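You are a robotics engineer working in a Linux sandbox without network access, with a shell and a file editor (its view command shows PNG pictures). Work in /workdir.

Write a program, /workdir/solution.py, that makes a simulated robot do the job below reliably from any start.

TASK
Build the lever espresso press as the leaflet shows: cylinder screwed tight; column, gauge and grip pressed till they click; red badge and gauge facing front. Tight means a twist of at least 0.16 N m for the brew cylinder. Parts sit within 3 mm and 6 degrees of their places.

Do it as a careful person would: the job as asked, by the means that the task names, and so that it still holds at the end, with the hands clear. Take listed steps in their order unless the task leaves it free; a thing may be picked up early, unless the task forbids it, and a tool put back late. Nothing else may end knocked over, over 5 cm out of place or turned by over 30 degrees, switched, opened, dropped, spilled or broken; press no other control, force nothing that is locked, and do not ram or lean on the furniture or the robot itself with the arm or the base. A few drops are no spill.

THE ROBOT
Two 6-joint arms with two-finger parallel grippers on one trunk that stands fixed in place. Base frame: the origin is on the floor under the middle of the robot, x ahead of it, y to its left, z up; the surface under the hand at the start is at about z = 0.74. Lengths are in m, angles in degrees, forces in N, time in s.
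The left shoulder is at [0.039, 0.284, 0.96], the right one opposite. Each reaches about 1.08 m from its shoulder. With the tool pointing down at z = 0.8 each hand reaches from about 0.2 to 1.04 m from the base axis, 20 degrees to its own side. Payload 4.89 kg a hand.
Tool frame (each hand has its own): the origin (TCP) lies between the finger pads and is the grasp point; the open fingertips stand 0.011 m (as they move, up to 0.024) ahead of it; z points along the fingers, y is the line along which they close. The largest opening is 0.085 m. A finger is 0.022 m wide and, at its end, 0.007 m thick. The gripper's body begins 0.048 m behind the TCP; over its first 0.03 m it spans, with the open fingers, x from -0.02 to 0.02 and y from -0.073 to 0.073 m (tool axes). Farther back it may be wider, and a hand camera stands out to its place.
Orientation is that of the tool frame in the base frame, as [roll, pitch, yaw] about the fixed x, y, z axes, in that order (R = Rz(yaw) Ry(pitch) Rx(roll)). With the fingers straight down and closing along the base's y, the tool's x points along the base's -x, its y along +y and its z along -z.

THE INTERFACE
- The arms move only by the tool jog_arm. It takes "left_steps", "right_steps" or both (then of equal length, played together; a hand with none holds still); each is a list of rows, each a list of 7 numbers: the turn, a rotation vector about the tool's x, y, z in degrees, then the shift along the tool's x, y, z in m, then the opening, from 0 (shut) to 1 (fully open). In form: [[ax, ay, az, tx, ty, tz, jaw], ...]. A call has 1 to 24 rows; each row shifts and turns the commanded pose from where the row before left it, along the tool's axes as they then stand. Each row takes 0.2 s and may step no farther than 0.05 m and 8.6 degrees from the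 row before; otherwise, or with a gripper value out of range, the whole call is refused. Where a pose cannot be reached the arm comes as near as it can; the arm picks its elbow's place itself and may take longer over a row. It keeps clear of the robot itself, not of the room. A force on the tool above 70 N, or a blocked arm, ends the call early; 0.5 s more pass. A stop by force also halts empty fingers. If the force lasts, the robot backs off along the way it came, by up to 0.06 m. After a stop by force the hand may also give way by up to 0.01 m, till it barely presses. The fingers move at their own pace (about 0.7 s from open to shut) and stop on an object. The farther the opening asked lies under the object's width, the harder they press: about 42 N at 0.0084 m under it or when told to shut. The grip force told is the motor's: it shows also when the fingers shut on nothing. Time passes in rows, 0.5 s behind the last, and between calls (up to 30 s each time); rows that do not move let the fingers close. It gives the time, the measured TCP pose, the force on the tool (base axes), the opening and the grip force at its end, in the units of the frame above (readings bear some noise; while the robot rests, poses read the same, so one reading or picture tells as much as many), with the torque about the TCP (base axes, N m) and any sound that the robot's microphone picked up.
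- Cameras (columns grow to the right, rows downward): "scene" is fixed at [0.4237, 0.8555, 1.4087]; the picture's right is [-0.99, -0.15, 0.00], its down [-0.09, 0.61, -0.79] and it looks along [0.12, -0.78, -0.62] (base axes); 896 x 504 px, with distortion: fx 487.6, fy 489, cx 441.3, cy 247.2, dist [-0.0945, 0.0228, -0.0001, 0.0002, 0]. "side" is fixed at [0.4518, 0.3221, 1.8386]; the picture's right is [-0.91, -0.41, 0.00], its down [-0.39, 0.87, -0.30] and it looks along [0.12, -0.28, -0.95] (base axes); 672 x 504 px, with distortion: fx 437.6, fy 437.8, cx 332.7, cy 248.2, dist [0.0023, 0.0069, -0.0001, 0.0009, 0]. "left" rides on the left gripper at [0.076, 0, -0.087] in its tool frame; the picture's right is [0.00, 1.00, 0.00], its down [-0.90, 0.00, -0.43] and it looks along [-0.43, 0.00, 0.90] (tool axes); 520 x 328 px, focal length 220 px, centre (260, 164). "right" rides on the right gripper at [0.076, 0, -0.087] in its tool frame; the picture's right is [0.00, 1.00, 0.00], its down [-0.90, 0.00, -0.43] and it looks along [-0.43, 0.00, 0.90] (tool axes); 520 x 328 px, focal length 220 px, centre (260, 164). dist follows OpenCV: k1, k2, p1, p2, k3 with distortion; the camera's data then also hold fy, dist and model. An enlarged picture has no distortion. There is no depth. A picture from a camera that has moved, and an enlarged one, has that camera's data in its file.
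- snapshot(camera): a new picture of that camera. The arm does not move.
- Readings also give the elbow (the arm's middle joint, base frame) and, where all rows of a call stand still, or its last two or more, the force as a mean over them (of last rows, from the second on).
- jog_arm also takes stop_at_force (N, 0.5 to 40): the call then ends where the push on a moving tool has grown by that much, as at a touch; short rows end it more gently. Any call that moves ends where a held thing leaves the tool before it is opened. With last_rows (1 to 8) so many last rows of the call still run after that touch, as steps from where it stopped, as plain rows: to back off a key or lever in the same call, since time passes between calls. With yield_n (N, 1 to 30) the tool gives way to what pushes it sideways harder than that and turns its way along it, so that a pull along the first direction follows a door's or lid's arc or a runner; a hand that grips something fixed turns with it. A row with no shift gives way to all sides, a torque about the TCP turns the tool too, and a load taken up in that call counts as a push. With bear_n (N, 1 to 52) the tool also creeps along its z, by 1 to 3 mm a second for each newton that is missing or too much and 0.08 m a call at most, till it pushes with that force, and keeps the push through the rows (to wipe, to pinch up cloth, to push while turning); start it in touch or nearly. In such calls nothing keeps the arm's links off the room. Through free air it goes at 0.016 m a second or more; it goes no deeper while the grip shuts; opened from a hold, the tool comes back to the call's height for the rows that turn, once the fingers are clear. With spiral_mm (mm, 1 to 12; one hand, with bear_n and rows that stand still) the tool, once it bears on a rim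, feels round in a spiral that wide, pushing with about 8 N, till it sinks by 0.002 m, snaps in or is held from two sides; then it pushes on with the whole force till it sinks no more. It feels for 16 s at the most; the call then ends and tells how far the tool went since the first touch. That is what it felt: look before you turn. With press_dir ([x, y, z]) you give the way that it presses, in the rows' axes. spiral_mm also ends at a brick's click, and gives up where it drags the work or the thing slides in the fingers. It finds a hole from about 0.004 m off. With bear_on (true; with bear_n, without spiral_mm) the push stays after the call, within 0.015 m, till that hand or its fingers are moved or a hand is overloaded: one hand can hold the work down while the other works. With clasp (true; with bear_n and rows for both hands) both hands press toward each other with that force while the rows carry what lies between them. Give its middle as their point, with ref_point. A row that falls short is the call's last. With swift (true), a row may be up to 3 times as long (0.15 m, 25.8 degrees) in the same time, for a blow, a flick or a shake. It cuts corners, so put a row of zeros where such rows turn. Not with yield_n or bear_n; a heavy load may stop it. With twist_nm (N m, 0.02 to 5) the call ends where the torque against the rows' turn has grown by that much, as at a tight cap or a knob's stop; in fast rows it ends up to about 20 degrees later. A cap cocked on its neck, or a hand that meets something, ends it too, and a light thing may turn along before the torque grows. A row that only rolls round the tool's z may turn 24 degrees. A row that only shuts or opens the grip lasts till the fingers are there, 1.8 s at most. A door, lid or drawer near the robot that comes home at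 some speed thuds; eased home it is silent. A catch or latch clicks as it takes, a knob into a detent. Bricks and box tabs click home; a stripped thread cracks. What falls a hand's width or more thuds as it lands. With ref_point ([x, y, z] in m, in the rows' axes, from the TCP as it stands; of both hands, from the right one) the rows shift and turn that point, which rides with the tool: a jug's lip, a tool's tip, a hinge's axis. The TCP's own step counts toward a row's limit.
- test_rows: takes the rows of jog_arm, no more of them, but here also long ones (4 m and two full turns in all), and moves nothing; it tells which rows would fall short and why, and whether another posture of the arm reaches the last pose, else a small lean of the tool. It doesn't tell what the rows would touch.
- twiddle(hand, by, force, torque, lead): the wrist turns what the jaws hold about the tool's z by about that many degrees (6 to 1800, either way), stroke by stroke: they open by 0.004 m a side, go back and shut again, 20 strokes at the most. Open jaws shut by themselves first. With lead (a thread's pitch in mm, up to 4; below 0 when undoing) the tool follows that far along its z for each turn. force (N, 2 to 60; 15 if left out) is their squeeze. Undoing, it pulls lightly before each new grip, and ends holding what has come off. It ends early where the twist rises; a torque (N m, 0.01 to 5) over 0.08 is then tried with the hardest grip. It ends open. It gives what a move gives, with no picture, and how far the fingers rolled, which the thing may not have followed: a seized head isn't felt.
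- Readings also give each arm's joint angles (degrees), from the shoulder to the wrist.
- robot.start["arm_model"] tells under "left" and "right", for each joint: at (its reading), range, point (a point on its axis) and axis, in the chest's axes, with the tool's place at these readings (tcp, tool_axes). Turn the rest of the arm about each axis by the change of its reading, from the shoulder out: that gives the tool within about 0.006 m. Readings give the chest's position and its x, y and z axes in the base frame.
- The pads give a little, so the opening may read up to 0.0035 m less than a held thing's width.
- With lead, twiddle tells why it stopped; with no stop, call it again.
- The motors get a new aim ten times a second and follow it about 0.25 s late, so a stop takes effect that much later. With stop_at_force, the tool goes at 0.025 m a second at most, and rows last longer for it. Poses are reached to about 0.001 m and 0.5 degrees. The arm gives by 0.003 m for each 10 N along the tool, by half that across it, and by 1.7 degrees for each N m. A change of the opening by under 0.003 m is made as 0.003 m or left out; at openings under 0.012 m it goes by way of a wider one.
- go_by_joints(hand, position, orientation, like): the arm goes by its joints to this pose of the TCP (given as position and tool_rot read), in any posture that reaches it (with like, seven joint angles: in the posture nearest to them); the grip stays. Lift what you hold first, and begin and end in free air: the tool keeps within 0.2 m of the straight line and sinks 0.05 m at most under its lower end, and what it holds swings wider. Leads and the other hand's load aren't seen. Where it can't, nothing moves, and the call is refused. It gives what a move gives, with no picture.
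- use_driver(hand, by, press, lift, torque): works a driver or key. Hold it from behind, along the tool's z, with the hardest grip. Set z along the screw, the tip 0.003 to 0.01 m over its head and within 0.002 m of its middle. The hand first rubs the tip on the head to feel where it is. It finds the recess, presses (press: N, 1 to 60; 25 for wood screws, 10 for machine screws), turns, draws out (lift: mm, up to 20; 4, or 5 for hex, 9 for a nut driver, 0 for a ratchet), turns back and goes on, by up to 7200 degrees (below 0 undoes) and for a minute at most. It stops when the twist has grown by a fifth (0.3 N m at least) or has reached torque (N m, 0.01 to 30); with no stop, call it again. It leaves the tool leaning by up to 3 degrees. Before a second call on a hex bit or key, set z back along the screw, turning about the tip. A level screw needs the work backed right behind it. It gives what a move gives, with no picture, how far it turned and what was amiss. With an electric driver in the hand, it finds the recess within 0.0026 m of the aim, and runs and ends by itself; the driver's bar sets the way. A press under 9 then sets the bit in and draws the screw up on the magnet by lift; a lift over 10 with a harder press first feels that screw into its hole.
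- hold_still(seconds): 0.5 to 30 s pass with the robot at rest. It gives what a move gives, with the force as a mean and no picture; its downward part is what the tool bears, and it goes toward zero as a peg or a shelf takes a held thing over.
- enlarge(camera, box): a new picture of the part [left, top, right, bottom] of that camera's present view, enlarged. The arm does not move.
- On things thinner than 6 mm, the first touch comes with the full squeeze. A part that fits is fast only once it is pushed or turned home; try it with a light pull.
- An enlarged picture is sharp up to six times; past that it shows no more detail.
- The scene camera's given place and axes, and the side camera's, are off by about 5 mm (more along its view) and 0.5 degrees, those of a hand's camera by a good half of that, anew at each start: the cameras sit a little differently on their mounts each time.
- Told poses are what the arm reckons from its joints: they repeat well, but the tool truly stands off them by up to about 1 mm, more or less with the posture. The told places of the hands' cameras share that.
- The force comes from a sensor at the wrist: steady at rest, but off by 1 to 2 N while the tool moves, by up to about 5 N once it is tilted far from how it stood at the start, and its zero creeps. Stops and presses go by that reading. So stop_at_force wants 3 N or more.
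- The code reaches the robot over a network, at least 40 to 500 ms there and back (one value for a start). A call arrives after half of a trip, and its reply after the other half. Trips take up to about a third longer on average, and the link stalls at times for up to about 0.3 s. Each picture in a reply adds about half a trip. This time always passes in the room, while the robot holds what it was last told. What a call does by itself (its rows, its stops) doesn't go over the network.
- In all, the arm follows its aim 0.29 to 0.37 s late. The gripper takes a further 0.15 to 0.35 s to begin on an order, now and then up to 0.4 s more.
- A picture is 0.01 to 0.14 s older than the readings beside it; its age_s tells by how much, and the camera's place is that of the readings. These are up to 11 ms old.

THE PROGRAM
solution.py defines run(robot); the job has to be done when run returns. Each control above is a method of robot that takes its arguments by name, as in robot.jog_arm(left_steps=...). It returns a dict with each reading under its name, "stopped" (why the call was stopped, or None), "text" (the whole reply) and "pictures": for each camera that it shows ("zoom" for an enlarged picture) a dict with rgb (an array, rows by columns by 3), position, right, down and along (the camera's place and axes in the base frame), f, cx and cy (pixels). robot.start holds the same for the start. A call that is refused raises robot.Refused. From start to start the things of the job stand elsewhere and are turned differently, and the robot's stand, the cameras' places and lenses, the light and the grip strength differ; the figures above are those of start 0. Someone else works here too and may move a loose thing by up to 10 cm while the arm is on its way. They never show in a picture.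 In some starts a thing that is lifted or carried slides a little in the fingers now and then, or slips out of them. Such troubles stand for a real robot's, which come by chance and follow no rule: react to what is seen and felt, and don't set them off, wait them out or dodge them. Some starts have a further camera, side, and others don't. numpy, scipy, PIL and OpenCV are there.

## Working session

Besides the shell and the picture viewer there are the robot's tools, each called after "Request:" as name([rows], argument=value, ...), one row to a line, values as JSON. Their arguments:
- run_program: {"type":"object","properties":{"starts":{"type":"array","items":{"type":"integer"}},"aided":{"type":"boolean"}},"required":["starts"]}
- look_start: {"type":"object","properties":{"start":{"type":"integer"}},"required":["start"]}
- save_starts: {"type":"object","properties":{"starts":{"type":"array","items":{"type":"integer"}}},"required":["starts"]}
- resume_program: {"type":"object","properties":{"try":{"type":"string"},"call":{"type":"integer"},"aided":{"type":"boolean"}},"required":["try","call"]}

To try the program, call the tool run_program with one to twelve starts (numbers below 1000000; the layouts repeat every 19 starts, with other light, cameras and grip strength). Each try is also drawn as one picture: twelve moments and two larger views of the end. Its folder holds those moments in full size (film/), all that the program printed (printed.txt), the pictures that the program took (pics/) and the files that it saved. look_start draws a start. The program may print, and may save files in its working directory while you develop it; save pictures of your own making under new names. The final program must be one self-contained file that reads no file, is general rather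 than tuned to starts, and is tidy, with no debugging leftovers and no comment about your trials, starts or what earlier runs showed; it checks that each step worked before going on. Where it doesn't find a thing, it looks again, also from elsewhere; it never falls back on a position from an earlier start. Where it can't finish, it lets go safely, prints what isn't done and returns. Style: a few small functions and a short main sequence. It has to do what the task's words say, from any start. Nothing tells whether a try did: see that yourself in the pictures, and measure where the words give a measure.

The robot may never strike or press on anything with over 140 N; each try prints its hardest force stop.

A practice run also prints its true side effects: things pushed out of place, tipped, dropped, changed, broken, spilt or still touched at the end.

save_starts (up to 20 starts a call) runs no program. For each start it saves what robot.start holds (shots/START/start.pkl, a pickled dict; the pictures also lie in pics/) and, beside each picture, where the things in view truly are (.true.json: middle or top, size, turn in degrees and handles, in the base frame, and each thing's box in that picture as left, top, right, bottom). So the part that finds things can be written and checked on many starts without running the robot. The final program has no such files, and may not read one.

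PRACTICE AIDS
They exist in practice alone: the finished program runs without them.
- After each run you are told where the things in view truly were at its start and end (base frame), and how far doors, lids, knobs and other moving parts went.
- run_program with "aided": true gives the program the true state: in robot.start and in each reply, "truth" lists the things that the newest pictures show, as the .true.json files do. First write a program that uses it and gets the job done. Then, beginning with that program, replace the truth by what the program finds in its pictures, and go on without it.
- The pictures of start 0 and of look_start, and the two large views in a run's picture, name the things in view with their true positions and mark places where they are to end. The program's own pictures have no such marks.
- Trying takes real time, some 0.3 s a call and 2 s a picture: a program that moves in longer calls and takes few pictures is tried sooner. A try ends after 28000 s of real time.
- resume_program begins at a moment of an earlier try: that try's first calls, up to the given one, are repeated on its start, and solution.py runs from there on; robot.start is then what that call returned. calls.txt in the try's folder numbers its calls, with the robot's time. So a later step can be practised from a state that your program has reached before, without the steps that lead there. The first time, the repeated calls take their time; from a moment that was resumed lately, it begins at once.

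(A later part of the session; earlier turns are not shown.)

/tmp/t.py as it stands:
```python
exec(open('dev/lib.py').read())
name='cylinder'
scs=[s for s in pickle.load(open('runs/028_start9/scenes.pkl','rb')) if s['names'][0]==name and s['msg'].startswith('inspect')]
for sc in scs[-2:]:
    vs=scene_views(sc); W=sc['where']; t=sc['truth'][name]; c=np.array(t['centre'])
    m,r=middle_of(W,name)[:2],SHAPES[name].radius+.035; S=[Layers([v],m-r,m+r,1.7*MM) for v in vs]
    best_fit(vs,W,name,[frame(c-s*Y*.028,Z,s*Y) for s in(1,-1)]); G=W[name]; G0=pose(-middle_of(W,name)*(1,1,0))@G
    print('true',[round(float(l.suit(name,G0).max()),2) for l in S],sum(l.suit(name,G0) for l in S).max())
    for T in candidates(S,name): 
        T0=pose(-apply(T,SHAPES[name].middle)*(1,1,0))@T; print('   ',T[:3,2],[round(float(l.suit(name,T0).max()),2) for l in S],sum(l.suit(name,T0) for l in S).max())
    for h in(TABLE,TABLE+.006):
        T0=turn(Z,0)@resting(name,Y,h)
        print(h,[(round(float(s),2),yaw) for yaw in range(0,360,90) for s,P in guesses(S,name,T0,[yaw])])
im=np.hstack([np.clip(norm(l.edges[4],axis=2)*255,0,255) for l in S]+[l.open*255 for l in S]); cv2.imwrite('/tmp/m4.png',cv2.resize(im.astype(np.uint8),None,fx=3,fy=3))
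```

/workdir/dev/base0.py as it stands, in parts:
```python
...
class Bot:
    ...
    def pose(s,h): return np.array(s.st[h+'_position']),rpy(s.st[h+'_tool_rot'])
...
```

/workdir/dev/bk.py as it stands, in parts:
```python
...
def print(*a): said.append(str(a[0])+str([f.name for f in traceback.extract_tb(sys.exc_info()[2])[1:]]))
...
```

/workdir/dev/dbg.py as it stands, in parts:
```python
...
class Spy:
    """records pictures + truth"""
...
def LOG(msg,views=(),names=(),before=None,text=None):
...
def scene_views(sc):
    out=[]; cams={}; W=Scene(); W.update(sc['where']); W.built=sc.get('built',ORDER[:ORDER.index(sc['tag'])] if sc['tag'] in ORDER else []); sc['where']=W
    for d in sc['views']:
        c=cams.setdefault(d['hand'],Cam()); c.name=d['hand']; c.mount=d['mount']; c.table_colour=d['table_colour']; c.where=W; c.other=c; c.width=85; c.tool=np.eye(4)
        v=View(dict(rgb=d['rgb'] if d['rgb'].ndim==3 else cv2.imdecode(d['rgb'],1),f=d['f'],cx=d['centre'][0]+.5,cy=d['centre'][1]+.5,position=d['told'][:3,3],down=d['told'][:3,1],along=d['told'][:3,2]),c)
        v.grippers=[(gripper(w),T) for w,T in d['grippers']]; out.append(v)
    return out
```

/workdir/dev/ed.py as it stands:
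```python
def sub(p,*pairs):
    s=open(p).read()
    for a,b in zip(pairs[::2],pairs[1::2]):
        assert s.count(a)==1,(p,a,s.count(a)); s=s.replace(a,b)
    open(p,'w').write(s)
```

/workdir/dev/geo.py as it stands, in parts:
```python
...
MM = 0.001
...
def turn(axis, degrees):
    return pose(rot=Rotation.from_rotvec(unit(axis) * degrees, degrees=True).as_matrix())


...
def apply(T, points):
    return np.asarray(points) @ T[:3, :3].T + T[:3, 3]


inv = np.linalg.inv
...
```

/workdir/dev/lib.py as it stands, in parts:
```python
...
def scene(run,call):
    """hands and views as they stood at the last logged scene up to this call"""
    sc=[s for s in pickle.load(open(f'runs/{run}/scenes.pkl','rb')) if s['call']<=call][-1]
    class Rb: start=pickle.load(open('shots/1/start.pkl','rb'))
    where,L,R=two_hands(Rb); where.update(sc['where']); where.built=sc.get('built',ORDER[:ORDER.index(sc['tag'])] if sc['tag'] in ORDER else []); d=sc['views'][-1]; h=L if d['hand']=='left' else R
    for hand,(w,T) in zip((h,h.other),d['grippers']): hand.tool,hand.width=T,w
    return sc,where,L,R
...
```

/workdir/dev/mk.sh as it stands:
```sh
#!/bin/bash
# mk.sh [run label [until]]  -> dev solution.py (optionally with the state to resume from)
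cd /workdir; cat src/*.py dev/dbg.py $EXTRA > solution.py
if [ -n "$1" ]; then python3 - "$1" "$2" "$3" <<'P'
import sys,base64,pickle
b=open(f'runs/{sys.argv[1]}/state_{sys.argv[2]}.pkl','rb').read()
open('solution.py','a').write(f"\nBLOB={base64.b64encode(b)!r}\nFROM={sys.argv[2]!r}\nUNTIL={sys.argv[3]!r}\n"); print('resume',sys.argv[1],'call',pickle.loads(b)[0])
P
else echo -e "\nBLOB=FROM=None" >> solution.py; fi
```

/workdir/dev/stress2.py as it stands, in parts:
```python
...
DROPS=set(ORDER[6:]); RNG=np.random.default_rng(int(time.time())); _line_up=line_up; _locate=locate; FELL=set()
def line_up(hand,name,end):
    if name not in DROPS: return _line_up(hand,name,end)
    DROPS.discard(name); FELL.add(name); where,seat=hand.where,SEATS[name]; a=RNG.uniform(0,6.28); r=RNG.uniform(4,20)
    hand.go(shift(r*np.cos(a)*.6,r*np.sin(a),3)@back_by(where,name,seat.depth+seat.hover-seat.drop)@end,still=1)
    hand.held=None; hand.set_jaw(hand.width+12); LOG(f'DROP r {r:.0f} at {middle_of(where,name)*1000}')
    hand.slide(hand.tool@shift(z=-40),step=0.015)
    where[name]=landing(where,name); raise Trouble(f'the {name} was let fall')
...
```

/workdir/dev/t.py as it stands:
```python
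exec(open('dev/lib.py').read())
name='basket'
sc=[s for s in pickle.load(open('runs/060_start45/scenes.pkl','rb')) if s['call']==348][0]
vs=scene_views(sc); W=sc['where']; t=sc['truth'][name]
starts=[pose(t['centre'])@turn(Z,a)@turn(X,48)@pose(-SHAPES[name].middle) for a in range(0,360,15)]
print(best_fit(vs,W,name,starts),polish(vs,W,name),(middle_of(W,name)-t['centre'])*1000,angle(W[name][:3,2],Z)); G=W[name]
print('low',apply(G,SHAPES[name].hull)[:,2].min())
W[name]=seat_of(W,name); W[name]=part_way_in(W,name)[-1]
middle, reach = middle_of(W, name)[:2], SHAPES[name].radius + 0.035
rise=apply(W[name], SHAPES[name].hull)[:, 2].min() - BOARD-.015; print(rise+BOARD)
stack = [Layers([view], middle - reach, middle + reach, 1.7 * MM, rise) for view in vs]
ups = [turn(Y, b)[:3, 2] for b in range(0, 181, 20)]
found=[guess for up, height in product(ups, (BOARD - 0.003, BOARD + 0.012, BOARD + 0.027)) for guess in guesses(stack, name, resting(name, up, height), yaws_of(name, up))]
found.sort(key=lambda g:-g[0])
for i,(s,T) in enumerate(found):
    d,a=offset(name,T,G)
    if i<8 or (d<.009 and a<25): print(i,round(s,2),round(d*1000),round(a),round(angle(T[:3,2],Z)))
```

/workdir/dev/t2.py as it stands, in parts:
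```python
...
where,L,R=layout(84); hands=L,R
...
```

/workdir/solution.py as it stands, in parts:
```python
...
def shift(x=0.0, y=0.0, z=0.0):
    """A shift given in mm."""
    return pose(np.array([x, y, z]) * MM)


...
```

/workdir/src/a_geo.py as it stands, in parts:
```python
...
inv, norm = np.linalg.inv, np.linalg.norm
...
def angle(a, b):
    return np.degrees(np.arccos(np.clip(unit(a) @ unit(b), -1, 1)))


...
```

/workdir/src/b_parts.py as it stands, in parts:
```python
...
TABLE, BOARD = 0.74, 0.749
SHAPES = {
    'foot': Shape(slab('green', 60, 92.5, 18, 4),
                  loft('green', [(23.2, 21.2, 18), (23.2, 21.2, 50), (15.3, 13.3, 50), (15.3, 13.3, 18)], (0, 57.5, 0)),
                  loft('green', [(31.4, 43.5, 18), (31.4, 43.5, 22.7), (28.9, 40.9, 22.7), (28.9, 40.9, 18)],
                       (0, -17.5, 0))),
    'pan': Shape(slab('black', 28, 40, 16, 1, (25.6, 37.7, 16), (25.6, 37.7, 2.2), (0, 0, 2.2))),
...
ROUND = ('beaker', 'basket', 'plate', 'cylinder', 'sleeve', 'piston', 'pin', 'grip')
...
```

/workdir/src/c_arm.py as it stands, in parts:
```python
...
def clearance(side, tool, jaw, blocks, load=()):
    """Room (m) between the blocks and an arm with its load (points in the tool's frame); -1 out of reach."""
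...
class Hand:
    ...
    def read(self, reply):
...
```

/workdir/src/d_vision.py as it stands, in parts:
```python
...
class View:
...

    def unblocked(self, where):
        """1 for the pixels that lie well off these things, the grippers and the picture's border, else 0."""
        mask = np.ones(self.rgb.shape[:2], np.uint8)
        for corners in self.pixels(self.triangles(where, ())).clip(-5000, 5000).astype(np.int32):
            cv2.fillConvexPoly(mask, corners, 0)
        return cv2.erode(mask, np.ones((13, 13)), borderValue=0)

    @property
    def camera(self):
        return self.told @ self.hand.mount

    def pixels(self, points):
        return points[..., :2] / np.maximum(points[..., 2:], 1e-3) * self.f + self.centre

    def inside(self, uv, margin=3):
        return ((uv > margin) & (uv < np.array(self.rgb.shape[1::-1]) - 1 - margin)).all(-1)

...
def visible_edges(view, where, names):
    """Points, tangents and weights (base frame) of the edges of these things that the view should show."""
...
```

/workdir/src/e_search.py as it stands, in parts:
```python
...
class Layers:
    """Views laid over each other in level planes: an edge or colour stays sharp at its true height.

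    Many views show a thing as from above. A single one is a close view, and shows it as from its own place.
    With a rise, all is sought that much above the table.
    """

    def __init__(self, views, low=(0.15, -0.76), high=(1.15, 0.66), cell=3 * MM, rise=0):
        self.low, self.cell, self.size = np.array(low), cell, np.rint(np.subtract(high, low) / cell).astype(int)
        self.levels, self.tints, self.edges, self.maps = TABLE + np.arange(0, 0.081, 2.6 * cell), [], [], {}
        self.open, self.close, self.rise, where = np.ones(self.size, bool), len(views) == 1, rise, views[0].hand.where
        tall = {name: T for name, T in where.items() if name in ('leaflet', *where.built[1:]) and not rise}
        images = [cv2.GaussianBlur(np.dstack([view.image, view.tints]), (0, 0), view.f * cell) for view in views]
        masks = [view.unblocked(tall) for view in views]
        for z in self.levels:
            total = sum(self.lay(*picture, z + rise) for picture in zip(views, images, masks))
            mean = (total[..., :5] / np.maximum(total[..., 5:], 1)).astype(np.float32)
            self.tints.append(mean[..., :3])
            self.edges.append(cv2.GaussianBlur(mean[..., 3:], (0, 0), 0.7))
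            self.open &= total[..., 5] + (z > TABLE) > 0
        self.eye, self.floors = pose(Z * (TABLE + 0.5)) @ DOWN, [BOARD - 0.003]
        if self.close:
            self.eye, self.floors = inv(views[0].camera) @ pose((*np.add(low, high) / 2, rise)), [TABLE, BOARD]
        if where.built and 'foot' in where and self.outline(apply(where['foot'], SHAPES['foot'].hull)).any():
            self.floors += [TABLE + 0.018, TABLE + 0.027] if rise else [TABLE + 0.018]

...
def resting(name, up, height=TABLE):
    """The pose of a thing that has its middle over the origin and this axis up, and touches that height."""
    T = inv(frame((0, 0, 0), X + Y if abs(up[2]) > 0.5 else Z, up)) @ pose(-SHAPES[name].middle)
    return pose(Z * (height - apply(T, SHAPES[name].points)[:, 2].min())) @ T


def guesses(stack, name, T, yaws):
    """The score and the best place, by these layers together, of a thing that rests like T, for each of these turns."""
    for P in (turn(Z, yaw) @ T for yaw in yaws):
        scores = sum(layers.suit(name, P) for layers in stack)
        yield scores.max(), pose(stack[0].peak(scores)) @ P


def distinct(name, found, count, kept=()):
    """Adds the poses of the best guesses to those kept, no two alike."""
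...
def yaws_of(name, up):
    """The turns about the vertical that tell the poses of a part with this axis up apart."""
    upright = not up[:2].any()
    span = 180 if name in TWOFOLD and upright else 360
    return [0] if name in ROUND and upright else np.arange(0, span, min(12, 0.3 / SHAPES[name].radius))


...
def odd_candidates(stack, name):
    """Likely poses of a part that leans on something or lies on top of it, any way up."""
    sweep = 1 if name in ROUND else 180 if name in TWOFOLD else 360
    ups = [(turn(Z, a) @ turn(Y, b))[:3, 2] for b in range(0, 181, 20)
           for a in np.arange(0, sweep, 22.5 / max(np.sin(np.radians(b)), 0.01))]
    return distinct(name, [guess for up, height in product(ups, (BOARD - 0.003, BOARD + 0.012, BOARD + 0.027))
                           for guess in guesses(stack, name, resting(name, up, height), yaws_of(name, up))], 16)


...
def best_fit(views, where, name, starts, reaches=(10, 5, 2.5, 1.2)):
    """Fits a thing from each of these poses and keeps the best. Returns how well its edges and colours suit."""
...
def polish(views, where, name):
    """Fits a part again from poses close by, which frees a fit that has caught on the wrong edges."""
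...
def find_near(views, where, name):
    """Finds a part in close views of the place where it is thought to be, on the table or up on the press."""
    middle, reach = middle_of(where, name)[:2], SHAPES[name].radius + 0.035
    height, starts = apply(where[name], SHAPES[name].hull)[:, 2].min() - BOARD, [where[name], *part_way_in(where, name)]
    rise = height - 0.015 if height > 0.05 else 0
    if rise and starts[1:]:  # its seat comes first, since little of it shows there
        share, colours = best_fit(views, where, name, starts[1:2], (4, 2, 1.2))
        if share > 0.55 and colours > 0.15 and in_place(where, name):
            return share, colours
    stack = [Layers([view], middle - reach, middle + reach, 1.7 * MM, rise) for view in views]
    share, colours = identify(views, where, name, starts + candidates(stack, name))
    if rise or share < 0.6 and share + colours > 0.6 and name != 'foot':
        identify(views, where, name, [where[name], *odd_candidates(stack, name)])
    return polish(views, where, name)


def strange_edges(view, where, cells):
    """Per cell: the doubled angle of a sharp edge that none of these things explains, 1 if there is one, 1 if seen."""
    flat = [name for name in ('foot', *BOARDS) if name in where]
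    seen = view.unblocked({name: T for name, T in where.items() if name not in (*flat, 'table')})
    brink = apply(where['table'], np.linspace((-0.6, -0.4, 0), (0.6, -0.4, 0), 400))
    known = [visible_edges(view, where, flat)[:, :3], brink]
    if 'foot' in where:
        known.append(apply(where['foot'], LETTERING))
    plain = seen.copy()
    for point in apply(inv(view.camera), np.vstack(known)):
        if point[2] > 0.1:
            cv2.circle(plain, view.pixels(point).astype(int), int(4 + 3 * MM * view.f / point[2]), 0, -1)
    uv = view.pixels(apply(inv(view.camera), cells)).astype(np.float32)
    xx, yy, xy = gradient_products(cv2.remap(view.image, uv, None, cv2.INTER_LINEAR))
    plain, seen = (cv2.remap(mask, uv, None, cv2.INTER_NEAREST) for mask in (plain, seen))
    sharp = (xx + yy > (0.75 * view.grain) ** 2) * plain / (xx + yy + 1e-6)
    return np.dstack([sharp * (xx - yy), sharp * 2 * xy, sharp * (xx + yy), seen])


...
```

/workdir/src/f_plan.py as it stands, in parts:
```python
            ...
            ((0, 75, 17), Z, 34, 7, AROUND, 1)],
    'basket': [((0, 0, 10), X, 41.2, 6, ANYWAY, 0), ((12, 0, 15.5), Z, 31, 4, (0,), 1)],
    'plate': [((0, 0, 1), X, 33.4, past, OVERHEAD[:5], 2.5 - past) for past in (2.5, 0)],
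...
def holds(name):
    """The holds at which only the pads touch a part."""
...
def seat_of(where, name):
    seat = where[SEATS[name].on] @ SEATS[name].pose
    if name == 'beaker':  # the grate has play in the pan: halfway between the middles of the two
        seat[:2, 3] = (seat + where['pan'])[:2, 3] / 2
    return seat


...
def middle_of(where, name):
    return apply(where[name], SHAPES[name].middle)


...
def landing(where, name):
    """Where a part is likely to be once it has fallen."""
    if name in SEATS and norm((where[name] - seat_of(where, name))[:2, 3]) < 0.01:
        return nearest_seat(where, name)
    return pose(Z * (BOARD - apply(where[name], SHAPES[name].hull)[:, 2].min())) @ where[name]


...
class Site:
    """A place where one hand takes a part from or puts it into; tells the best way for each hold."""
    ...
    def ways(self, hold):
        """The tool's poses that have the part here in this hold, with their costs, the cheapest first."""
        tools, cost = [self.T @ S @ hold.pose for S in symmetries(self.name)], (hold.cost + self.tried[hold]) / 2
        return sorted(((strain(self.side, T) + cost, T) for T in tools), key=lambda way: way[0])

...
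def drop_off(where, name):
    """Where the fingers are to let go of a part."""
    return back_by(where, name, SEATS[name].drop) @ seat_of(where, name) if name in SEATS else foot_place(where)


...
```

```bash
cd /workdir && python3 - <<'E'
exec(open('dev/ed.py').read())
sub('src/d_vision.py',
'''    @property
    def camera(self):''','''    def apart(self, points, radius):
        """1 for the pixels that lie well beyond this radius from all these points, else 0."""
        mask = np.ones(self.rgb.shape[:2], np.uint8)
        for point in apply(inv(self.camera), points[:, :3]):
            if point[2] > 0.1:
                cv2.circle(mask, self.pixels(point).astype(int), int(4 + radius * self.f / point[2]), 0, -1)
        return mask

    @property
    def camera(self):''')
sub('src/e_search.py',
'''    plain = seen.copy()
    for point in apply(inv(view.camera), np.vstack(known)):
        if point[2] > 0.1:
            cv2.circle(plain, view.pixels(point).astype(int), int(4 + 3 * MM * view.f / point[2]), 0, -1)
''','''    plain = seen * view.apart(np.vstack(known), 3 * MM)
''',
'''        tall = {name: T for name, T in where.items() if name in ('leaflet', *where.built[1:]) and not rise}
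''','''        tall = {name: T for name, T in where.items() if name in (*where.built[1:], None if rise else 'leaflet')}
''',
'''        masks = [view.unblocked(tall) for view in views]
''','''        masks = [view.apart(visible_edges(view, tall, tall), MM) if rise else view.unblocked(tall) for view in views]
''',
'With a rise, all is sought that much above the table.','With a rise, all is sought that much above the table, between the edges of the press.')
E
python3 dev/t.py;  MOUTH=1 python3 dev/refit.py 060_start45 basket 348 348; python3 dev/t2.py | head -12
```

```text
(np.float64(0.698334946130247), np.float32(0.26063362)) (np.float64(0.6997157732423269), np.float32(0.26330963)) [ 0.18 -0.83 -0.17] 47.848629256455794
low 0.8511955445679864
0.8555334912433762
0 0.48 28 38 80
1 0.45 30 132 180
2 0.45 30 132 180
3 0.45 30 132 180
4 0.44 27 38 80
5 0.42 29 43 80
6 0.4 30 132 180
7 0.39 31 132 180
348 0.27 0.32 -> [0.3  0.31] err [13.29 23.3  -0.13] tilt 79/48 sunk -113.7 8s
  near False plan [('right', 11, 45, 9), ('left', 45, 1, 0)] 2s
(array([0.54]), array([1072.04]))
(453, 455) [0.83 0.88] [-0.59 -0.05 -0.61] 0.7869661361452233 5.460463047027588
(453, 455) [0.82 0.87] [-0.59 -0.05 -0.61] 0.7606333286281128 4.57548975944519
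(457, 459) [0.81 0.94] [-0.4   0.35 -0.33] 1.3909051459769948 4.862025260925293
(457, 459) [0.81 0.93] [-0.4   0.35 -0.33] 1.4205791536106376 4.849083423614502
(595, 597) [0.78 0.93] [-0.17  0.67 -1.03] 1.871148105015012 4.845129728317261
(595, 597) [0.78 0.92] [-0.15  0.69 -1.07] 1.8846075058108072 5.216268539428711
(603, 605) [0.85 0.9 ] [-0.13  0.29 -0.61] 2.228904449717748 4.8868489265441895
(603, 605) [0.85 0.9 ] [-0.13  0.29 -0.61] 2.290257247709142 5.089770793914795
(607, 609) [0.85 0.92] [ 0.05  0.33 -1.31] 2.3259403013115567 5.084716796875
(607, 609) [0.86 0.92] [ 0.08  0.34 -1.37] 2.27244482952577 5.103181600570679
True [] [('left', array([ 0.04,  0.02, -1.  ]), array([ 0.,  0., -1.]))]
```

```bash
cd /workdir && python3 - <<'E'
exec(open('dev/ed.py').read())
sub('src/e_search.py','total[..., 5] + (z > TABLE) > 0','total[..., 5] + (z + rise > TABLE) > 0')
E
cat >> dev/t.py <<'E'
tall={n:W[n] for n in W.built[1:]}
cv2.imwrite('/tmp/m2.png',np.hstack([v.rgb*v.apart(visible_edges(v,tall,tall),MM)[...,None] for v in vs])[...,::-1])
E
python3 dev/t.py;  MOUTH=1 python3 dev/refit.py 060_start45 basket 348 348
```

```text
(np.float64(0.698334946130247), np.float32(0.26063362)) (np.float64(0.6997157732423269), np.float32(0.26330963)) [ 0.18 -0.83 -0.17] 47.848629256455794
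low 0.8511955445679864
0.8555334912433762
0 0.62 25 132 180
1 0.61 25 132 180
2 0.6 27 132 180
3 0.6 28 38 80
4 0.6 29 132 180
5 0.6 27 132 180
6 0.59 27 132 180
7 0.58 5 152 160
768 0.36 5 8 40
348 0.27 0.32 -> [0.27 0.33] err [-4.38 -3.9   3.89] tilt 20/48 sunk -119.3 8s
  near True plan [('left', 20, 1, 0)] 1s
```

View /tmp/m2.png

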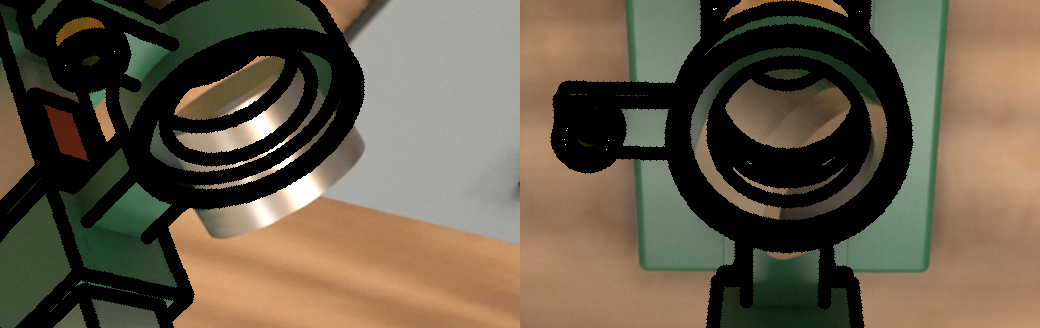

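```bash
cd /workdir && cp bak/src_059/d_vision.py src/ && python3 - <<'E'
exec(open('dev/ed.py').read())
sub('src/e_search.py',
'''    plain = seen * view.apart(np.vstack(known), 3 * MM)
''','''    plain = seen.copy()
    for point in apply(inv(view.camera), np.vstack(known)):
        if point[2] > 0.1:
            cv2.circle(plain, view.pixels(point).astype(int), int(4 + 3 * MM * view.f / point[2]), 0, -1)
''',
'''        tall = {name: T for name, T in where.items() if name in (*where.built[1:], None if rise else 'leaflet')}
''','''        tall = {name: T for name, T in where.items() if name in ('leaflet', *where.built[1:]) and not rise}
''',
'''        masks = [view.apart(visible_edges(view, tall, tall), MM) if rise else view.unblocked(tall) for view in views]
''','''        masks = [view.unblocked(tall) for view in views]
''',
'With a rise, all is sought that much above the table, between the edges of the press.','With a rise, all is sought that much above the table.',
'''    return distinct(name, [guess for up, height in product(ups, (BOARD - 0.003, BOARD + 0.012, BOARD + 0.027))
                           for guess in guesses(stack, name, resting(name, up, height), yaws_of(name, up))], 16)
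''','''    found = [guess for up, height in product(ups, (BOARD - 0.003, BOARD + 0.012, BOARD + 0.027))
             for guess in guesses(stack, name, resting(name, up, height), yaws_of(name, up))]
    return distinct(name, found, 120 if stack[0].rise else 16)  # the edges of the press lead many guesses astray
''',
'''    if rise or share < 0.6 and share + colours > 0.6 and name != 'foot':''',
'''    if share < 0.6 and (rise or share + colours > 0.6) and name != 'foot':''')
E
MOUTH=1 python3 dev/refit.py 060_start45 basket 348 348
cat >> dev/stress2.py <<'E'
_find_near=find_near
def find_near(views,where,name):
    before=middle_of(where,name); q=_find_near(views,where,name); t=Spy.me.truth.get(name)
    if name in FELL and t and norm(before-t['centre'])<.04 and (q[0]<.55 or norm(middle_of(where,name)-t['centre'])>.004):
        T=where[name]; LOG(f'own {np.round(q,2)}',views,[name])
        Rs=[turn(Z,a)@turn(X,t['tilt'])@turn(Z,b) for a in range(0,360,20) for b in ([0] if name in ROUND else range(0,360,30))]
        best_fit(views,where,name,[pose(t['centre'])@R@pose(-SHAPES[name].middle) for R in Rs]); p=polish(views,where,name)
        if p[0]>q[0]+.03: LOG(f'MISSED {np.round(q,2)} true {np.round(p,2)}'); return p
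        where[name]=T
    return q
E
EXTRA=dev/stress2.py bash dev/mk.sh 060_start45 basket; tail -3 runs/060_start45/calls.txt; head -3 runs/060_start45/calls.txt
```

```text
348 0.27 0.32 -> [0.7  0.26] err [ 0.19 -0.83 -0.17] tilt 48/48 sunk -111.2 18s
  near False plan None 2s
resume 060_start45 call 313
472 1060.3 s jog_arm
473 1060.4 s enlarge
474 1067.6 s jog_arm
1 1.6 s jog_arm
2 5.3 s jog_arm
3 7.3 s jog_arm
```

```bash
cd /workdir && python3 - <<'E'
exec(open('dev/ed.py').read())
sub('src/f_plan.py',
'''((12, 0, 15.5), Z, 31, 4, (0,), 1)],''','''((12, 0, 15.5), Z, 31, 4, (0,), 1),
               ((19.5, 0, 27), X, 10.4, 4, (0,), 1)],''')
E
MOUTH=1 python3 dev/refit.py 060_start45 basket 348 348; EXTRA=dev/stress2.py bash dev/mk.sh 060_start45 basket; cat >> solution.py <<'E'
def SETUP(hands):
    where=hands[0].where; Spy.me.calls=335; DROPS.discard('basket'); FELL.add('basket'); where['basket']=shift(y=12)@seat_of(where,'basket'); where['basket']=landing(where,'basket')
    for h in hands: h.read(Spy.me.robot.start); h.jaw=min(h.width,85)
E
```

```text
348 0.27 0.32 -> [0.7  0.26] err [ 0.19 -0.83 -0.17] tilt 48/48 sunk -111.2 19s
  near False plan None 2s
resume 060_start45 call 313
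```

Request:
resume_program(try="060_start45", call=335, aided=true)

```text
start 45: the program ran to its end; ended at 1006 s after 92 calls; force stops 0; side effects: none; picture: runs/061_start45/film.png
truly, at the start (base frame, m): press foot middle [0.488, -0.006, 0.765], turned -6.0 degrees; drip pan middle [0.369, 0.352, 0.757], turned -176.0 degrees; drip grate middle [0.403, 0.261, 0.753], turned -86.0 degrees; enamel beaker middle [0.409, 0.173, 0.774], turned -86.0 degrees; brew arm middle [0.656, 0.16, 0.764], turned 44.0 degrees; press basket middle [0.425, -0.198, 0.764], turned 144.0 degrees; shower plate middle [0.506, -0.285, 0.753], turned 98.0 degrees; heat sleeve middle [0.532, -0.169, 0.764], turned 25.0 degrees; piston middle [0.588, -0.499, 0.754], turned 3.0 degrees; lever middle [0.585, -0.277, 0.759], turned -5.0 degrees; hinge pin middle [0.631, -0.355, 0.758], turned 175.0 degrees; column middle [0.585, 0.415, 0.761], turned 41.0 degrees; brew cylinder middle [0.426, -0.314, 0.777], turned 165.0 degrees; pressure gauge middle [0.532, -0.358, 0.758], turned 176.0 degrees; lever grip middle [0.642, -0.234, 0.762], turned -5.0 degrees; lever board middle [0.526, -0.287, 0.749], turned -95.0 degrees
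truly, at the end (base frame, m): press foot middle [0.541, -0.009, 0.765], turned -90.0 degrees; drip pan middle [0.523, -0.009, 0.766], turned 89.0 degrees; drip grate middle [0.524, -0.009, 0.773], turned -90.0 degrees; enamel beaker middle [0.525, -0.007, 0.803], turned -103.0 degrees; brew arm middle [0.652, 0.149, 0.764], turned 48.0 degrees; press basket middle [0.525, -0.004, 0.834], turned 149.0 degrees; shower plate middle [0.506, -0.285, 0.753], turned 98.0 degrees; heat sleeve middle [0.532, -0.169, 0.764], turned 25.0 degrees; piston middle [0.588, -0.499, 0.754], turned 3.0 degrees; lever middle [0.585, -0.277, 0.759], turned -5.0 degrees; hinge pin middle [0.631, -0.355, 0.758], turned 175.0 degrees; column middle [0.668, 0.21, 0.768], turned -168.0 degrees; brew cylinder middle [0.426, -0.314, 0.777], turned 165.0 degrees; pressure gauge middle [0.532, -0.358, 0.758], turned 176.0 degrees; lever grip middle [0.642, -0.234, 0.762], turned -5.0 degrees; lever board middle [0.526, -0.287, 0.749], turned -95.0 degrees
365] basket: inspect 0.59 0.70 moved [ 0.47  0.37 -0.05] [-0.    0.    0.06] vs truth [ 0.4 -2.2  0. ] tilt 0
[369] basket: inspect 0.82 0.45 moved [ 0.02 -0.2  -0.12] [-0.06  0.11 -0.9 ] vs truth [ 0.6 -1.1  1. ] tilt 25
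Trouble: no way to handle the basket.
[373] basket: inspect 0.60 0.71 moved [-0.04 -0.09  0.02] [ 0.   -0.   -0.03] vs truth [ 0.3 -2.1  0. ] tilt 0
[377] basket: inspect 0.81 0.46 moved [ 0.16  0.15 -0.02] [ 0.13 -0.16 -2.69] vs truth [ 0.8 -1.2  1. ] tilt 25
Trouble: no way to handle the basket.
[381] basket: inspect 0.61 0.70 moved [ 0.09 -0.03 -0.  ] [-0.  0.  0.] vs truth [ 0.3 -2.2  0. ] tilt 0
[385] basket: inspect 0.81 0.44 moved [ 0.04 -0.1  -0.2 ] [-0.19  0.01 10.44] vs truth [ 0.7 -1.3  0.9] tilt 25
Trouble: no way to handle the basket.
[389] basket: inspect 0.62 0.72 moved [ 0.08  0.07 -0.02] [-0.   -0.    0.02] vs truth [ 0.3 -2.3  0. ] tilt 0
[393] basket: inspect 0.79 0.46 moved [-0.64 -0.26  0.25] [ 0.09  0.08 11.45] vs truth [ 0.1 -0.9  1. ] tilt 25
Trouble: no way to handle the basket.
[397] basket: inspect 0.62 0.71 moved [-0.15 -0.27  0.06] [-0.    0.    0.06] vs truth [ 0.1 -2.2  0.1] tilt 0
[401] basket: inspect 0.85 0.61 moved [ 0.66 -0.13  0.17] [-0.18 -0.19 -2.43] vs truth [ 0.5 -1.3  1.3] tilt 25
Trouble: no way to handle the basket.
[405] basket: inspect 0.62 0.73 moved [-0.   -0.01 -0.04] [ 0.   -0.   -0.07] vs truth [ 0.1 -2.2  0. ] tilt 0
[409] basket: inspect 0.83 0.63 moved [0.1  0.22 0.06] [-0.34  0.21  0.15] vs truth [ 0.8 -1.2  1.3] tilt 25
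Trouble: no way to handle the basket.
[413] basket: inspect 0.61 0.73 moved [ 0.11  0.28 -0.  ] [-0.   -0.    0.04] vs truth [ 0.3 -2.3  0. ] tilt 0
[417] basket: inspect 0.82 0.65 moved [ 0.16 -0.23 -0.34] [-0.18 -0.08 -0.62] vs truth [ 0.7 -1.6  1.1] tilt 25
Trouble: no way to handle the basket.
[421] basket: inspect 0.60 0.70 moved [-0.07 -0.06 -0.01] [ 0.   -0.   -0.08] vs truth [ 0.3 -2.2  0. ] tilt 0
[425] basket: inspect 0.83 0.59 moved [-0.49  0.35  0.73] [ 0.5   0.14 -0.05] vs truth [ 0.6 -0.8  1.5] tilt 25
Trouble: no way to handle the basket.
Traceback (most recent call last):
  File "solution.py", line 1974, in run
    build_up_to(hands, name)
    ~~~~~~~~~~~^^^^^^^^^^^^^
  File "solution.py", line 1930, in build_up_to
    raise Trouble(f'gave up after {len(troubles)} tries')
<run_path>.Trouble: gave up after 10 tries
Stopped: gave up after 10 tries. Not done: basket, plate, cylinder, sleeve, piston, gauge, lever, pin, grip.
[425] == end clock 993 cpu 109
```

```bash
cd /workdir && grep -v "squeeze\|stroke\|bear\|pre-grasp\|line up" runs/061_start45/printed.txt | sed 's/moved \[[^]]*\] \[[^]]*\]//' | cut -c1-135
```

```text
[335] == basket clock 694 cpu 0
[340] basket: inspect 0.49 0.10  vs truth [  1.   18.9 -72.1] tilt 25
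[345] basket: inspect 0.62 0.68  vs truth [ 0.2 -1.2  0.8] tilt 25
[352] basket: inspect 0.81 0.37  vs truth [ 0.7 -1.7  0.5] tilt 25
[352] basket: landed [525.  -4. 834.] went 7 tilt 25 miss 2 calls 17
Trouble: no way to handle the basket.
[357] basket: inspect 0.61 0.69  vs truth [ 0.  -1.7  0.1] tilt 0
[361] basket: inspect 0.80 0.44  vs truth [ 0.7 -1.   1. ] tilt 25
Trouble: no way to handle the basket.
[365] basket: inspect 0.59 0.70  vs truth [ 0.4 -2.2  0. ] tilt 0
[369] basket: inspect 0.82 0.45  vs truth [ 0.6 -1.1  1. ] tilt 25
Trouble: no way to handle the basket.
[373] basket: inspect 0.60 0.71  vs truth [ 0.3 -2.1  0. ] tilt 0
[377] basket: inspect 0.81 0.46  vs truth [ 0.8 -1.2  1. ] tilt 25
Trouble: no way to handle the basket.
[381] basket: inspect 0.61 0.70  vs truth [ 0.3 -2.2  0. ] tilt 0
[385] basket: inspect 0.81 0.44  vs truth [ 0.7 -1.3  0.9] tilt 25
Trouble: no way to handle the basket.
[389] basket: inspect 0.62 0.72  vs truth [ 0.3 -2.3  0. ] tilt 0
[393] basket: inspect 0.79 0.46  vs truth [ 0.1 -0.9  1. ] tilt 25
Trouble: no way to handle the basket.
[397] basket: inspect 0.62 0.71  vs truth [ 0.1 -2.2  0.1] tilt 0
[401] basket: inspect 0.85 0.61  vs truth [ 0.5 -1.3  1.3] tilt 25
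Trouble: no way to handle the basket.
[405] basket: inspect 0.62 0.73  vs truth [ 0.1 -2.2  0. ] tilt 0
[409] basket: inspect 0.83 0.63  vs truth [ 0.8 -1.2  1.3] tilt 25
Trouble: no way to handle the basket.
[413] basket: inspect 0.61 0.73  vs truth [ 0.3 -2.3  0. ] tilt 0
[417] basket: inspect 0.82 0.65  vs truth [ 0.7 -1.6  1.1] tilt 25
Trouble: no way to handle the basket.
[421] basket: inspect 0.60 0.70  vs truth [ 0.3 -2.2  0. ] tilt 0
[425] basket: inspect 0.83 0.59  vs truth [ 0.6 -0.8  1.5] tilt 25
Trouble: no way to handle the basket.
Traceback (most recent call last):
  File "solution.py", line 1974, in run
    build_up_to(hands, name)
    ~~~~~~~~~~~^^^^^^^^^^^^^
  File "solution.py", line 1930, in build_up_to
    raise Trouble(f'gave up after {len(troubles)} tries')
<run_path>.Trouble: gave up after 10 tries
Stopped: gave up after 10 tries. Not done: basket, plate, cylinder, sleeve, piston, gauge, lever, pin, grip.
[425] == end clock 993 cpu 109
```

```bash
cd /workdir && sed -n '/^class Shape/,$p' src/a_geo.py | head -60; cat > dev/t.py <<'E'
exec(open('dev/lib.py').read())
name='basket'
sc,where,L,R=scene('060_start45',348); vs=scene_views(sc); W=sc['where']; t=sc['truth'][name]
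starts=[pose(t['centre'])@turn(Z,a)@turn(X,48)@pose(-SHAPES[name].middle) for a in range(0,360,15)]
best_fit(vs,W,name,starts); where[name]=W[name]; L.tool,R.tool=L.homes[0],R.homes[0]
print(W[name][:3,2])
for hand in L,R:
    a,b=Site(hand,name,where[name],False),Site(hand,name,drop_off(where,name),True)
    for h in holds(name):
        best=max([(clearance(hand.side,T,h.width+10,a.blocks),c) for c,T in a.ways(h) if c<np.inf],default=(-1,0))
        if best[0]>-.003 or h.width<20: print(hand.name,h.width,round(angle(h.pose[:3,2],-Z)),h.cost,a.best(h)[0],b.best(h)[0],round(best[0]*1000,1))
E
python3 dev/t.py
```

```text
class Shape:
    """Solids as triangles (to hide things), edge and skin samples (to be seen) and blocks (to keep clear of)."""

    def __init__(self, *solids, spacing=2.03 * MM):
        tris, colours, edges = [], [], []
        for colour, v, _ in solids:
            nxt, up = np.roll(v, -1, 1), np.roll(v, -1, 0)
            far = np.roll(up, -1, 1)
            n = unit(np.round(np.cross(far - v, up - nxt) / MM ** 2, 7))
            tris += [np.stack(c, 2).reshape(-1, 3, 3) for c in ((v, nxt, far), (v, far, up))]
            colours += [colour] * 2 * len(tris[-1])
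            edges += [np.stack(e, 2).reshape(-1, 4, 3) for e in
                      ((v, nxt, n, np.roll(n, 1, 0)), (v, up, n, np.roll(n, 1, 1)))]
        self.sample_faces(np.concatenate(tris), np.array(colours), 3 * spacing)
        self.sample_edges(*np.concatenate(edges).transpose(1, 0, 2), spacing)
        self.frames, self.sizes = map(np.array, zip(*(block for solid in solids for block in solid[2])))
        self.middle = (self.points.min(0) + self.points.max(0)) / 2
        self.radius = norm(self.points - self.middle, axis=1).max()
        self.hull = np.vstack([self.skin, self.points[::3]])

    def sample_faces(self, tris, colours, spacing):
        normals = np.cross(tris[:, 1] - tris[:, 0], tris[:, 2] - tris[:, 0])
        area, random = norm(normals, axis=1) / 2, np.random.default_rng(0)
        k = random.choice(len(tris), max(300, int(area.sum() / spacing ** 2)), p=area / area.sum())
        self.skin = np.einsum('ij,ijk->ik', random.dirichlet((1, 1, 1), len(k)), tris[k])
        self.tris, self.normals, self.colours = tris[area > 1e-10], unit(normals[k]), colours[k]

    def sample_edges(self, a, b, n1, n2, spacing):
        length, bend = norm(b - a, axis=1), (n1 * n2).sum(1)
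        count = np.ceil(length / spacing - 1e-6).astype(int) * (n1.any(1) & n2.any(1) & (bend < 0.99999))
        k = np.repeat(np.arange(len(a)), count)
        along = (np.arange(len(k)) - np.repeat(np.cumsum(count) - count, count) + 0.5) / count[k]
        self.points, self.tangents = a[k] + (b - a)[k] * along[:, None], unit(b - a)[k]
        self.n1, self.n2, self.sharp, self.weights = n1[k], n2[k], bend[k] < 0.8, length[k] / count[k] / spacing

    def edges(self, T, tris):
        """The edge samples that show with the shape at T, among these triangles, in the camera's frame."""
        ray = self.points - inv(T)[:3, 3]
        k = np.flatnonzero(self.sharp | ((ray * self.n1).sum(1) * (ray * self.n2).sum(1) < 0))
        return k[in_sight(apply(T, self.points[k]), tris)]


def in_sight(points, tris):
    """Which points are hidden by none of the triangles, seen from the origin."""
    a, b, c = tris.transpose(1, 0, 2)
    det = (a * np.cross(b, c)).sum(1)
    rays, corners = (p[..., :2] / np.maximum(p[..., 2:], MM) for p in (points, tris))
    near = (det < -1e-14) & (corners.max(1) > rays.min(0)).all(1) & (corners.min(1) < rays.max(0)).all(1)
    a, b, c, ends = a[near], b[near], c[near], (points - 0.3 * MM * unit(points)).astype(np.float32)
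    u, v, w = (ends @ (np.cross(p, q).T / det[near]).astype(np.float32) for p, q in ((b, c), (c, a), (a, b)))
    return ~((u >= 0) & (v >= 0) & (w >= 0) & (u + v + w > 1)).any(1)


def distances(points, frames, sizes):
    """Distance of each point from each block (half x, half y, half z, corner radius); below 0 inside."""
    p = np.abs(frames[:, :3, :3].transpose(0, 2, 1) @ (points.T - frames[:, :3, 3:])) - sizes[:, :3, None]
    rounding = sizes[:, 3:]

    def corner(a, b):
        return np.sqrt(np.maximum(a, 0) ** 2 + np.maximum(b, 0) ** 2) + np.minimum(np.maximum(a, b), 0)
[0.29 0.68 0.67]
left 49.4 0 0 inf 0.24315133723938884 -0.8
left 49.4 0 0 inf 0.2431513372393857 -0.8
left 49.4 15 0 inf inf -0.6
left 49.4 15 0 inf inf -0.6
left 49.4 30 0 inf inf -1.6
left 49.4 30 0 inf inf -2.1
left 49.4 45 0 inf inf 1.4
left 49.4 45 0 inf inf 1.0
left 49.4 60 0 inf inf -0.1
left 49.4 60 0 inf inf 0.2
left 49.4 75 0 1.275632547490328 inf 2.6
left 49.4 75 0 1.350908669009987 inf 2.6
left 49.4 90 0 inf inf 0.8
left 49.4 90 0 inf inf 0.8
left 10.4 0 9 5.550524192074388 inf 12.6
left 10.4 0 9 5.4158087186889725 inf 12.6
right 49.4 0 0 inf 0.2431515714951121 -0.8
right 49.4 0 0 inf 0.24315157149511193 -0.8
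right 49.4 15 0 inf inf -0.6
right 49.4 15 0 inf inf -0.6
right 49.4 30 0 inf inf -1.6
right 49.4 30 0 inf inf -2.1
right 49.4 45 0 inf inf 1.4
right 49.4 45 0 inf inf 1.0
right 49.4 60 0 inf inf -0.1
right 49.4 60 0 inf inf 0.2
right 49.4 75 0 1.451927462590572 inf 2.6
right 49.4 75 0 1.2298817041305232 inf 2.6
right 49.4 90 0 inf inf 0.8
right 49.4 90 0 inf inf 0.8
right 10.4 0 9 6.597386043267338 inf 12.6
right 10.4 0 9 6.4159102451706165 inf 12.6
```

```bash
cd /workdir && sed -i 's/((19.5, 0, 27), X, 10.4, 4, (0,), 1)/((19.5, 0, 27), X, 10.4, 2.5, (0,), 1)/' src/f_plan.py && MOUTH=1 python3 dev/refit.py 060_start45 basket 348 348; EXTRA=dev/stress2.py bash dev/mk.sh 033_start40 basket
```

```text
348 0.27 0.32 -> [0.7  0.26] err [ 0.19 -0.83 -0.17] tilt 48/48 sunk -111.2 19s
  near False plan [('left', 48, 1, 9)] 2s
resume 033_start40 call 345
```

Request:
resume_program(try="033_start40", call=345, aided=true)

```text
start 40: the program ran to its end; ended at 1601 s after 403 calls; force stops 0; side effects: none; picture: runs/062_start40/film.png
truly, at the start (base frame, m): press foot middle [0.705, 0.034, 0.765], turned -107.0 degrees; drip pan middle [0.585, 0.444, 0.756], turned 158.0 degrees; drip grate middle [0.769, 0.423, 0.749], turned -95.0 degrees; enamel beaker middle [0.591, 0.133, 0.765], turned -19.0 degrees; brew arm middle [0.82, 0.258, 0.766], turned 68.0 degrees; press basket middle [0.813, -0.357, 0.764], turned -115.0 degrees; shower plate middle [0.646, -0.202, 0.753], turned -70.0 degrees; heat sleeve middle [0.655, -0.123, 0.764], turned 170.0 degrees; piston middle [0.735, -0.056, 0.763], turned -177.0 degrees; lever middle [0.789, -0.216, 0.759], turned 4.0 degrees; hinge pin middle [0.846, -0.287, 0.758], turned -176.0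 degrees; column middle [0.651, 0.384, 0.766], turned -39.0 degrees; brew cylinder middle [0.61, -0.381, 0.773], turned -87.0 degrees; pressure gauge middle [0.704, -0.357, 0.758], turned 42.0 degrees; lever grip middle [0.839, -0.166, 0.762], turned 3.0 degrees; lever board middle [0.732, -0.236, 0.749], turned -86.0 degrees
truly, at the end (base frame, m): press foot middle [0.619, 0.001, 0.765], turned -90.0 degrees; drip pan middle [0.602, 0.001, 0.766], turned 89.0 degrees; drip grate middle [0.603, 0.002, 0.773], turned -91.0 degrees; enamel beaker middle [0.603, 0.003, 0.803], turned 54.0 degrees; brew arm middle [0.633, -0.016, 0.869], turned -90.0 degrees; press basket middle [0.602, 0.001, 0.859], turned -94.0 degrees; shower plate middle [0.602, 0.001, 0.874], turned -31.0 degrees; heat sleeve middle [1.268, 0.316, 0.77], turned -169.0 degrees; piston middle [0.671, 0.255, 0.782], turned -19.0 degrees; lever middle [0.789, -0.216, 0.759], turned 4.0 degrees; hinge pin middle [0.846, -0.287, 0.758], turned -176.0 degrees; column middle [0.677, 0.001, 0.863], turned -90.0 degrees; brew cylinder middle [0.601, 0.001, 0.893], turned -159.0 degrees; pressure gauge middle [0.704, -0.357, 0.758], turned 42.0 degrees; lever grip middle [0.839, -0.166, 0.762], turned 3.0 degrees
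r 20 at [613.04   6.05 959.87]
Trouble: the sleeve was let fall.
[626] sleeve: inspect 0.70 0.63 moved [ 0.02 -0.06 -0.  ] [-0.    0.    0.01] vs truth [ 0.6 -0.3 -0. ] tilt 0
[634] sleeve: inspect 0.37 0.17 moved [ 1.37 -3.92 14.65] [177.33   6.98 -13.02] vs truth [-651.1 -309.4    9.3] tilt 90
[638] sleeve: inspect 0.67 0.60 moved [-15.89  62.97  30.01] [-21.14 -23.11 -68.64] vs truth [-732.3 -317.1  198.6] tilt 90
[644] sleeve: inspect 0.44 0.15 moved [  3.79 -43.85  -2.15] [-86.19 -61.23 -46.43] vs truth [-723.1 -360.1  201.7] tilt 90
[651] sleeve: wide vs truth [-667.  -315.1  169.6] tilt 90
[687] sleeve: wide vs truth [-667.  -315.1  169.6] tilt 90
[687] sleeve: spot [ 0.63 -0.05  0.76]
[691] sleeve: inspect 0.30 0.02 moved [-60.85  -9.87  22.87] [-43.56  95.09 -99.69] vs truth [-670.8 -419.3    7.9] tilt 90
[696] sleeve: inspect 0.31 0.01 moved [-12.1   -9.     8.94] [169.2    5.9    0.84] vs truth [-591.  -273.    19.7] tilt 90
[702] sleeve: wide vs truth [-603.1 -265.3    9.6] tilt 90
[738] sleeve: wide vs truth [-603.1 -265.3    9.6] tilt 90
[738] sleeve: spot [ 0.63 -0.05  0.76]
[742] sleeve: inspect 0.16 0.00 moved [-25.07 -45.93  32.29] [ -43.2   -28.14 -130.22] vs truth [-621.8 -419.6   17.3] tilt 90
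[747] sleeve: inspect 0.28 0.01 moved [ 11.32 -19.25 -20.3 ] [  -2.07 -175.37   14.74] vs truth [-615.1 -243.    26.8] tilt 90
[747] sleeve: landed [1268.  316.  770.] went 725 tilt 90 miss 725 calls 121
Traceback (most recent call last):
  File "solution.py", line 2091, in locate
    try: _locate(hands,name)
         ~~~~~~~^^^^^^^^^^^^
  File "solution.py", line 1516, in locate
    raise NotFound(f'the {name} was not found')
<run_path>.NotFound: the sleeve was not found

During handling of the above exception, another exception occurred:

Traceback (most recent call last):
  File "solution.py", line 1974, in run
    build_up_to(hands, name)
    ~~~~~~~~~~~^^^^^^^^^^^^^
  File "solution.py", line 1924, in build_up_to
    assemble(hands, name)
    ~~~~~~~~^^^^^^^^^^^^^
  File "solution.py", line 1891, in assemble
    find(hands, name)
    ~~~~^^^^^^^^^^^^^
  File "solution.py", line 1632, in find
    locate(hands, name)
    ~~~~~~^^^^^^^^^^^^^
  File "solution.py", line 2096, in locate
    if t and t['centre'][2]<0.7 or Spy.me.calls-t0>100: raise SystemError('fell off or not found')
                                                        ^^^^^^^^^^^^^^^^^^^^^^^^^^^^^^^^^^^^^^^^^^
SystemError: fell off or not found
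[747] == end clock 1595 cpu 156
```

```bash
cd /workdir && cat > dev/sh.sh <<'E'
grep -v "squeeze\|stroke\|bear\|pre-grasp\|line up\|width\|felt\|^ \|relax\|backed" runs/$1*/printed.txt | sed 's/moved \[[^]]*\] \[[^]]*\]//' | cut -c1-120
E
bash dev/sh.sh 062
```

```text
[345] == basket clock 720 cpu 1
[352] basket: inspect 0.68 0.69  vs truth [0.7 0.6 0.3] tilt 0
[352] basket: plan right(0,1)
[364] basket: DROP r 16 at [596.02 -12.6  904.26]
Trouble: the basket was let fall.
[371] basket: inspect 0.71 0.68  vs truth [ 0.6 -0.3 -0. ] tilt 0
[376] basket: inspect 0.42 0.17  vs truth [  -5.6  -19.7 -115.8] tilt 55
[381] basket: inspect 0.72 0.36  vs truth [ 0.1 -0.4  0.1] tilt 55
[386] basket: inspect 0.65 0.33  vs truth [ 0.8 -0.5 -0.1] tilt 55
[386] basket: landed [601.   0. 878.] went 14 tilt 55 miss 1 calls 15
[386] basket: plan right(21,38) left(37,1)
[430] basket: advance left 5.1 [-0.4  1.2 -0.2]
[435] basket: check [0.79 0.76]  vs truth [-0.   0.  -0.2] tilt 1
[435] == plate clock 914 cpu 34
[440] plate: inspect 0.82 0.74  vs truth [0.9 0.  0.5] tilt 0
[440] plate: plan right(0,1)
[456] plate: DROP r 16 at [605.   -14.19 901.66]
Trouble: the plate was let fall.
[464] plate: inspect 0.68 0.62  vs truth [ 0.8 -0.3 -0.1] tilt 0
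[470] plate: inspect 0.53 0.00  vs truth [  23.2  -16.  -144.7] tilt 1
[475] plate: inspect 0.85 0.91  vs truth [ 0.4  0.4 -0.2] tilt 1
[480] plate: inspect 0.87 0.92  vs truth [ 0.6  0.6 -0.5] tilt 1
[480] plate: landed [608. -22. 879.] went 8 tilt 1 miss 1 calls 16
[480] plate: plan right(2,1)
[510] plate: advance left 2.0 [ 0.4 -0.2 -0.3]
[515] plate: check [0.88 0.75]  vs truth [ 0.7  0.2 -0.1] tilt 1
[515] == cylinder clock 1072 cpu 48
[520] cylinder: inspect 0.79 0.62  vs truth [1.3 0.1 0.1] tilt 12
[520] cylinder: plan right(12,16)
[535] cylinder: DROP r 5 at [604.52   2.49 929.03]
Trouble: the cylinder was let fall.
[543] cylinder: inspect 0.67 0.61  vs truth [ 0.6 -0.3 -0. ] tilt 0
[547] cylinder: inspect 0.85 0.39  vs truth [ 1.1 -0.6 -0.4] tilt 1
[547] cylinder: landed [601.   1. 898.] went 1 tilt 1 miss 1 calls 4
[596] cylinder: check [0.82 0.78]  vs truth [ 0.8 -0.2  0.6] tilt 1
[596] == sleeve clock 1252 cpu 60
[601] sleeve: inspect 0.79 0.55  vs truth [ 1.   0.1 -0.5] tilt 0
[601] sleeve: plan right(0,1)
[617] sleeve: DROP r 20 at [613.04   6.05 959.87]
Trouble: the sleeve was let fall.
[626] sleeve: inspect 0.70 0.63  vs truth [ 0.6 -0.3 -0. ] tilt 0
[634] sleeve: inspect 0.37 0.17  vs truth [-651.1 -309.4    9.3] tilt 90
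[638] sleeve: inspect 0.67 0.60  vs truth [-732.3 -317.1  198.6] tilt 90
[644] sleeve: inspect 0.44 0.15  vs truth [-723.1 -360.1  201.7] tilt 90
[651] sleeve: wide vs truth [-667.  -315.1  169.6] tilt 90
[687] sleeve: wide vs truth [-667.  -315.1  169.6] tilt 90
[687] sleeve: spot [ 0.63 -0.05  0.76]
[691] sleeve: inspect 0.30 0.02  vs truth [-670.8 -419.3    7.9] tilt 90
[696] sleeve: inspect 0.31 0.01  vs truth [-591.  -273.    19.7] tilt 90
[702] sleeve: wide vs truth [-603.1 -265.3    9.6] tilt 90
[738] sleeve: wide vs truth [-603.1 -265.3    9.6] tilt 90
[738] sleeve: spot [ 0.63 -0.05  0.76]
[742] sleeve: inspect 0.16 0.00  vs truth [-621.8 -419.6   17.3] tilt 90
[747] sleeve: inspect 0.28 0.01  vs truth [-615.1 -243.    26.8] tilt 90
[747] sleeve: landed [1268.  316.  770.] went 725 tilt 90 miss 725 calls 121
Traceback (most recent call last):
<run_path>.NotFound: the sleeve was not found

During handling of the above exception, another exception occurred:

Traceback (most recent call last):
SystemError: fell off or not found
[747] == end clock 1595 cpu 156
```

```bash
cd /workdir; sed -i 's/r=RNG.uniform(4,20)/r=RNG.uniform(2,6)/' dev/stress2.py && sed -i "s/if t and t\['centre'\]\[2\]<0.7 or/if t and (t['centre'][2]<0.7 or t['centre'][0]>1.1) or/" dev/stress2.py && EXTRA=dev/stress2.py bash dev/mk.sh 032_start36 sleeve
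```

```text
resume 032_start36 call 490
```

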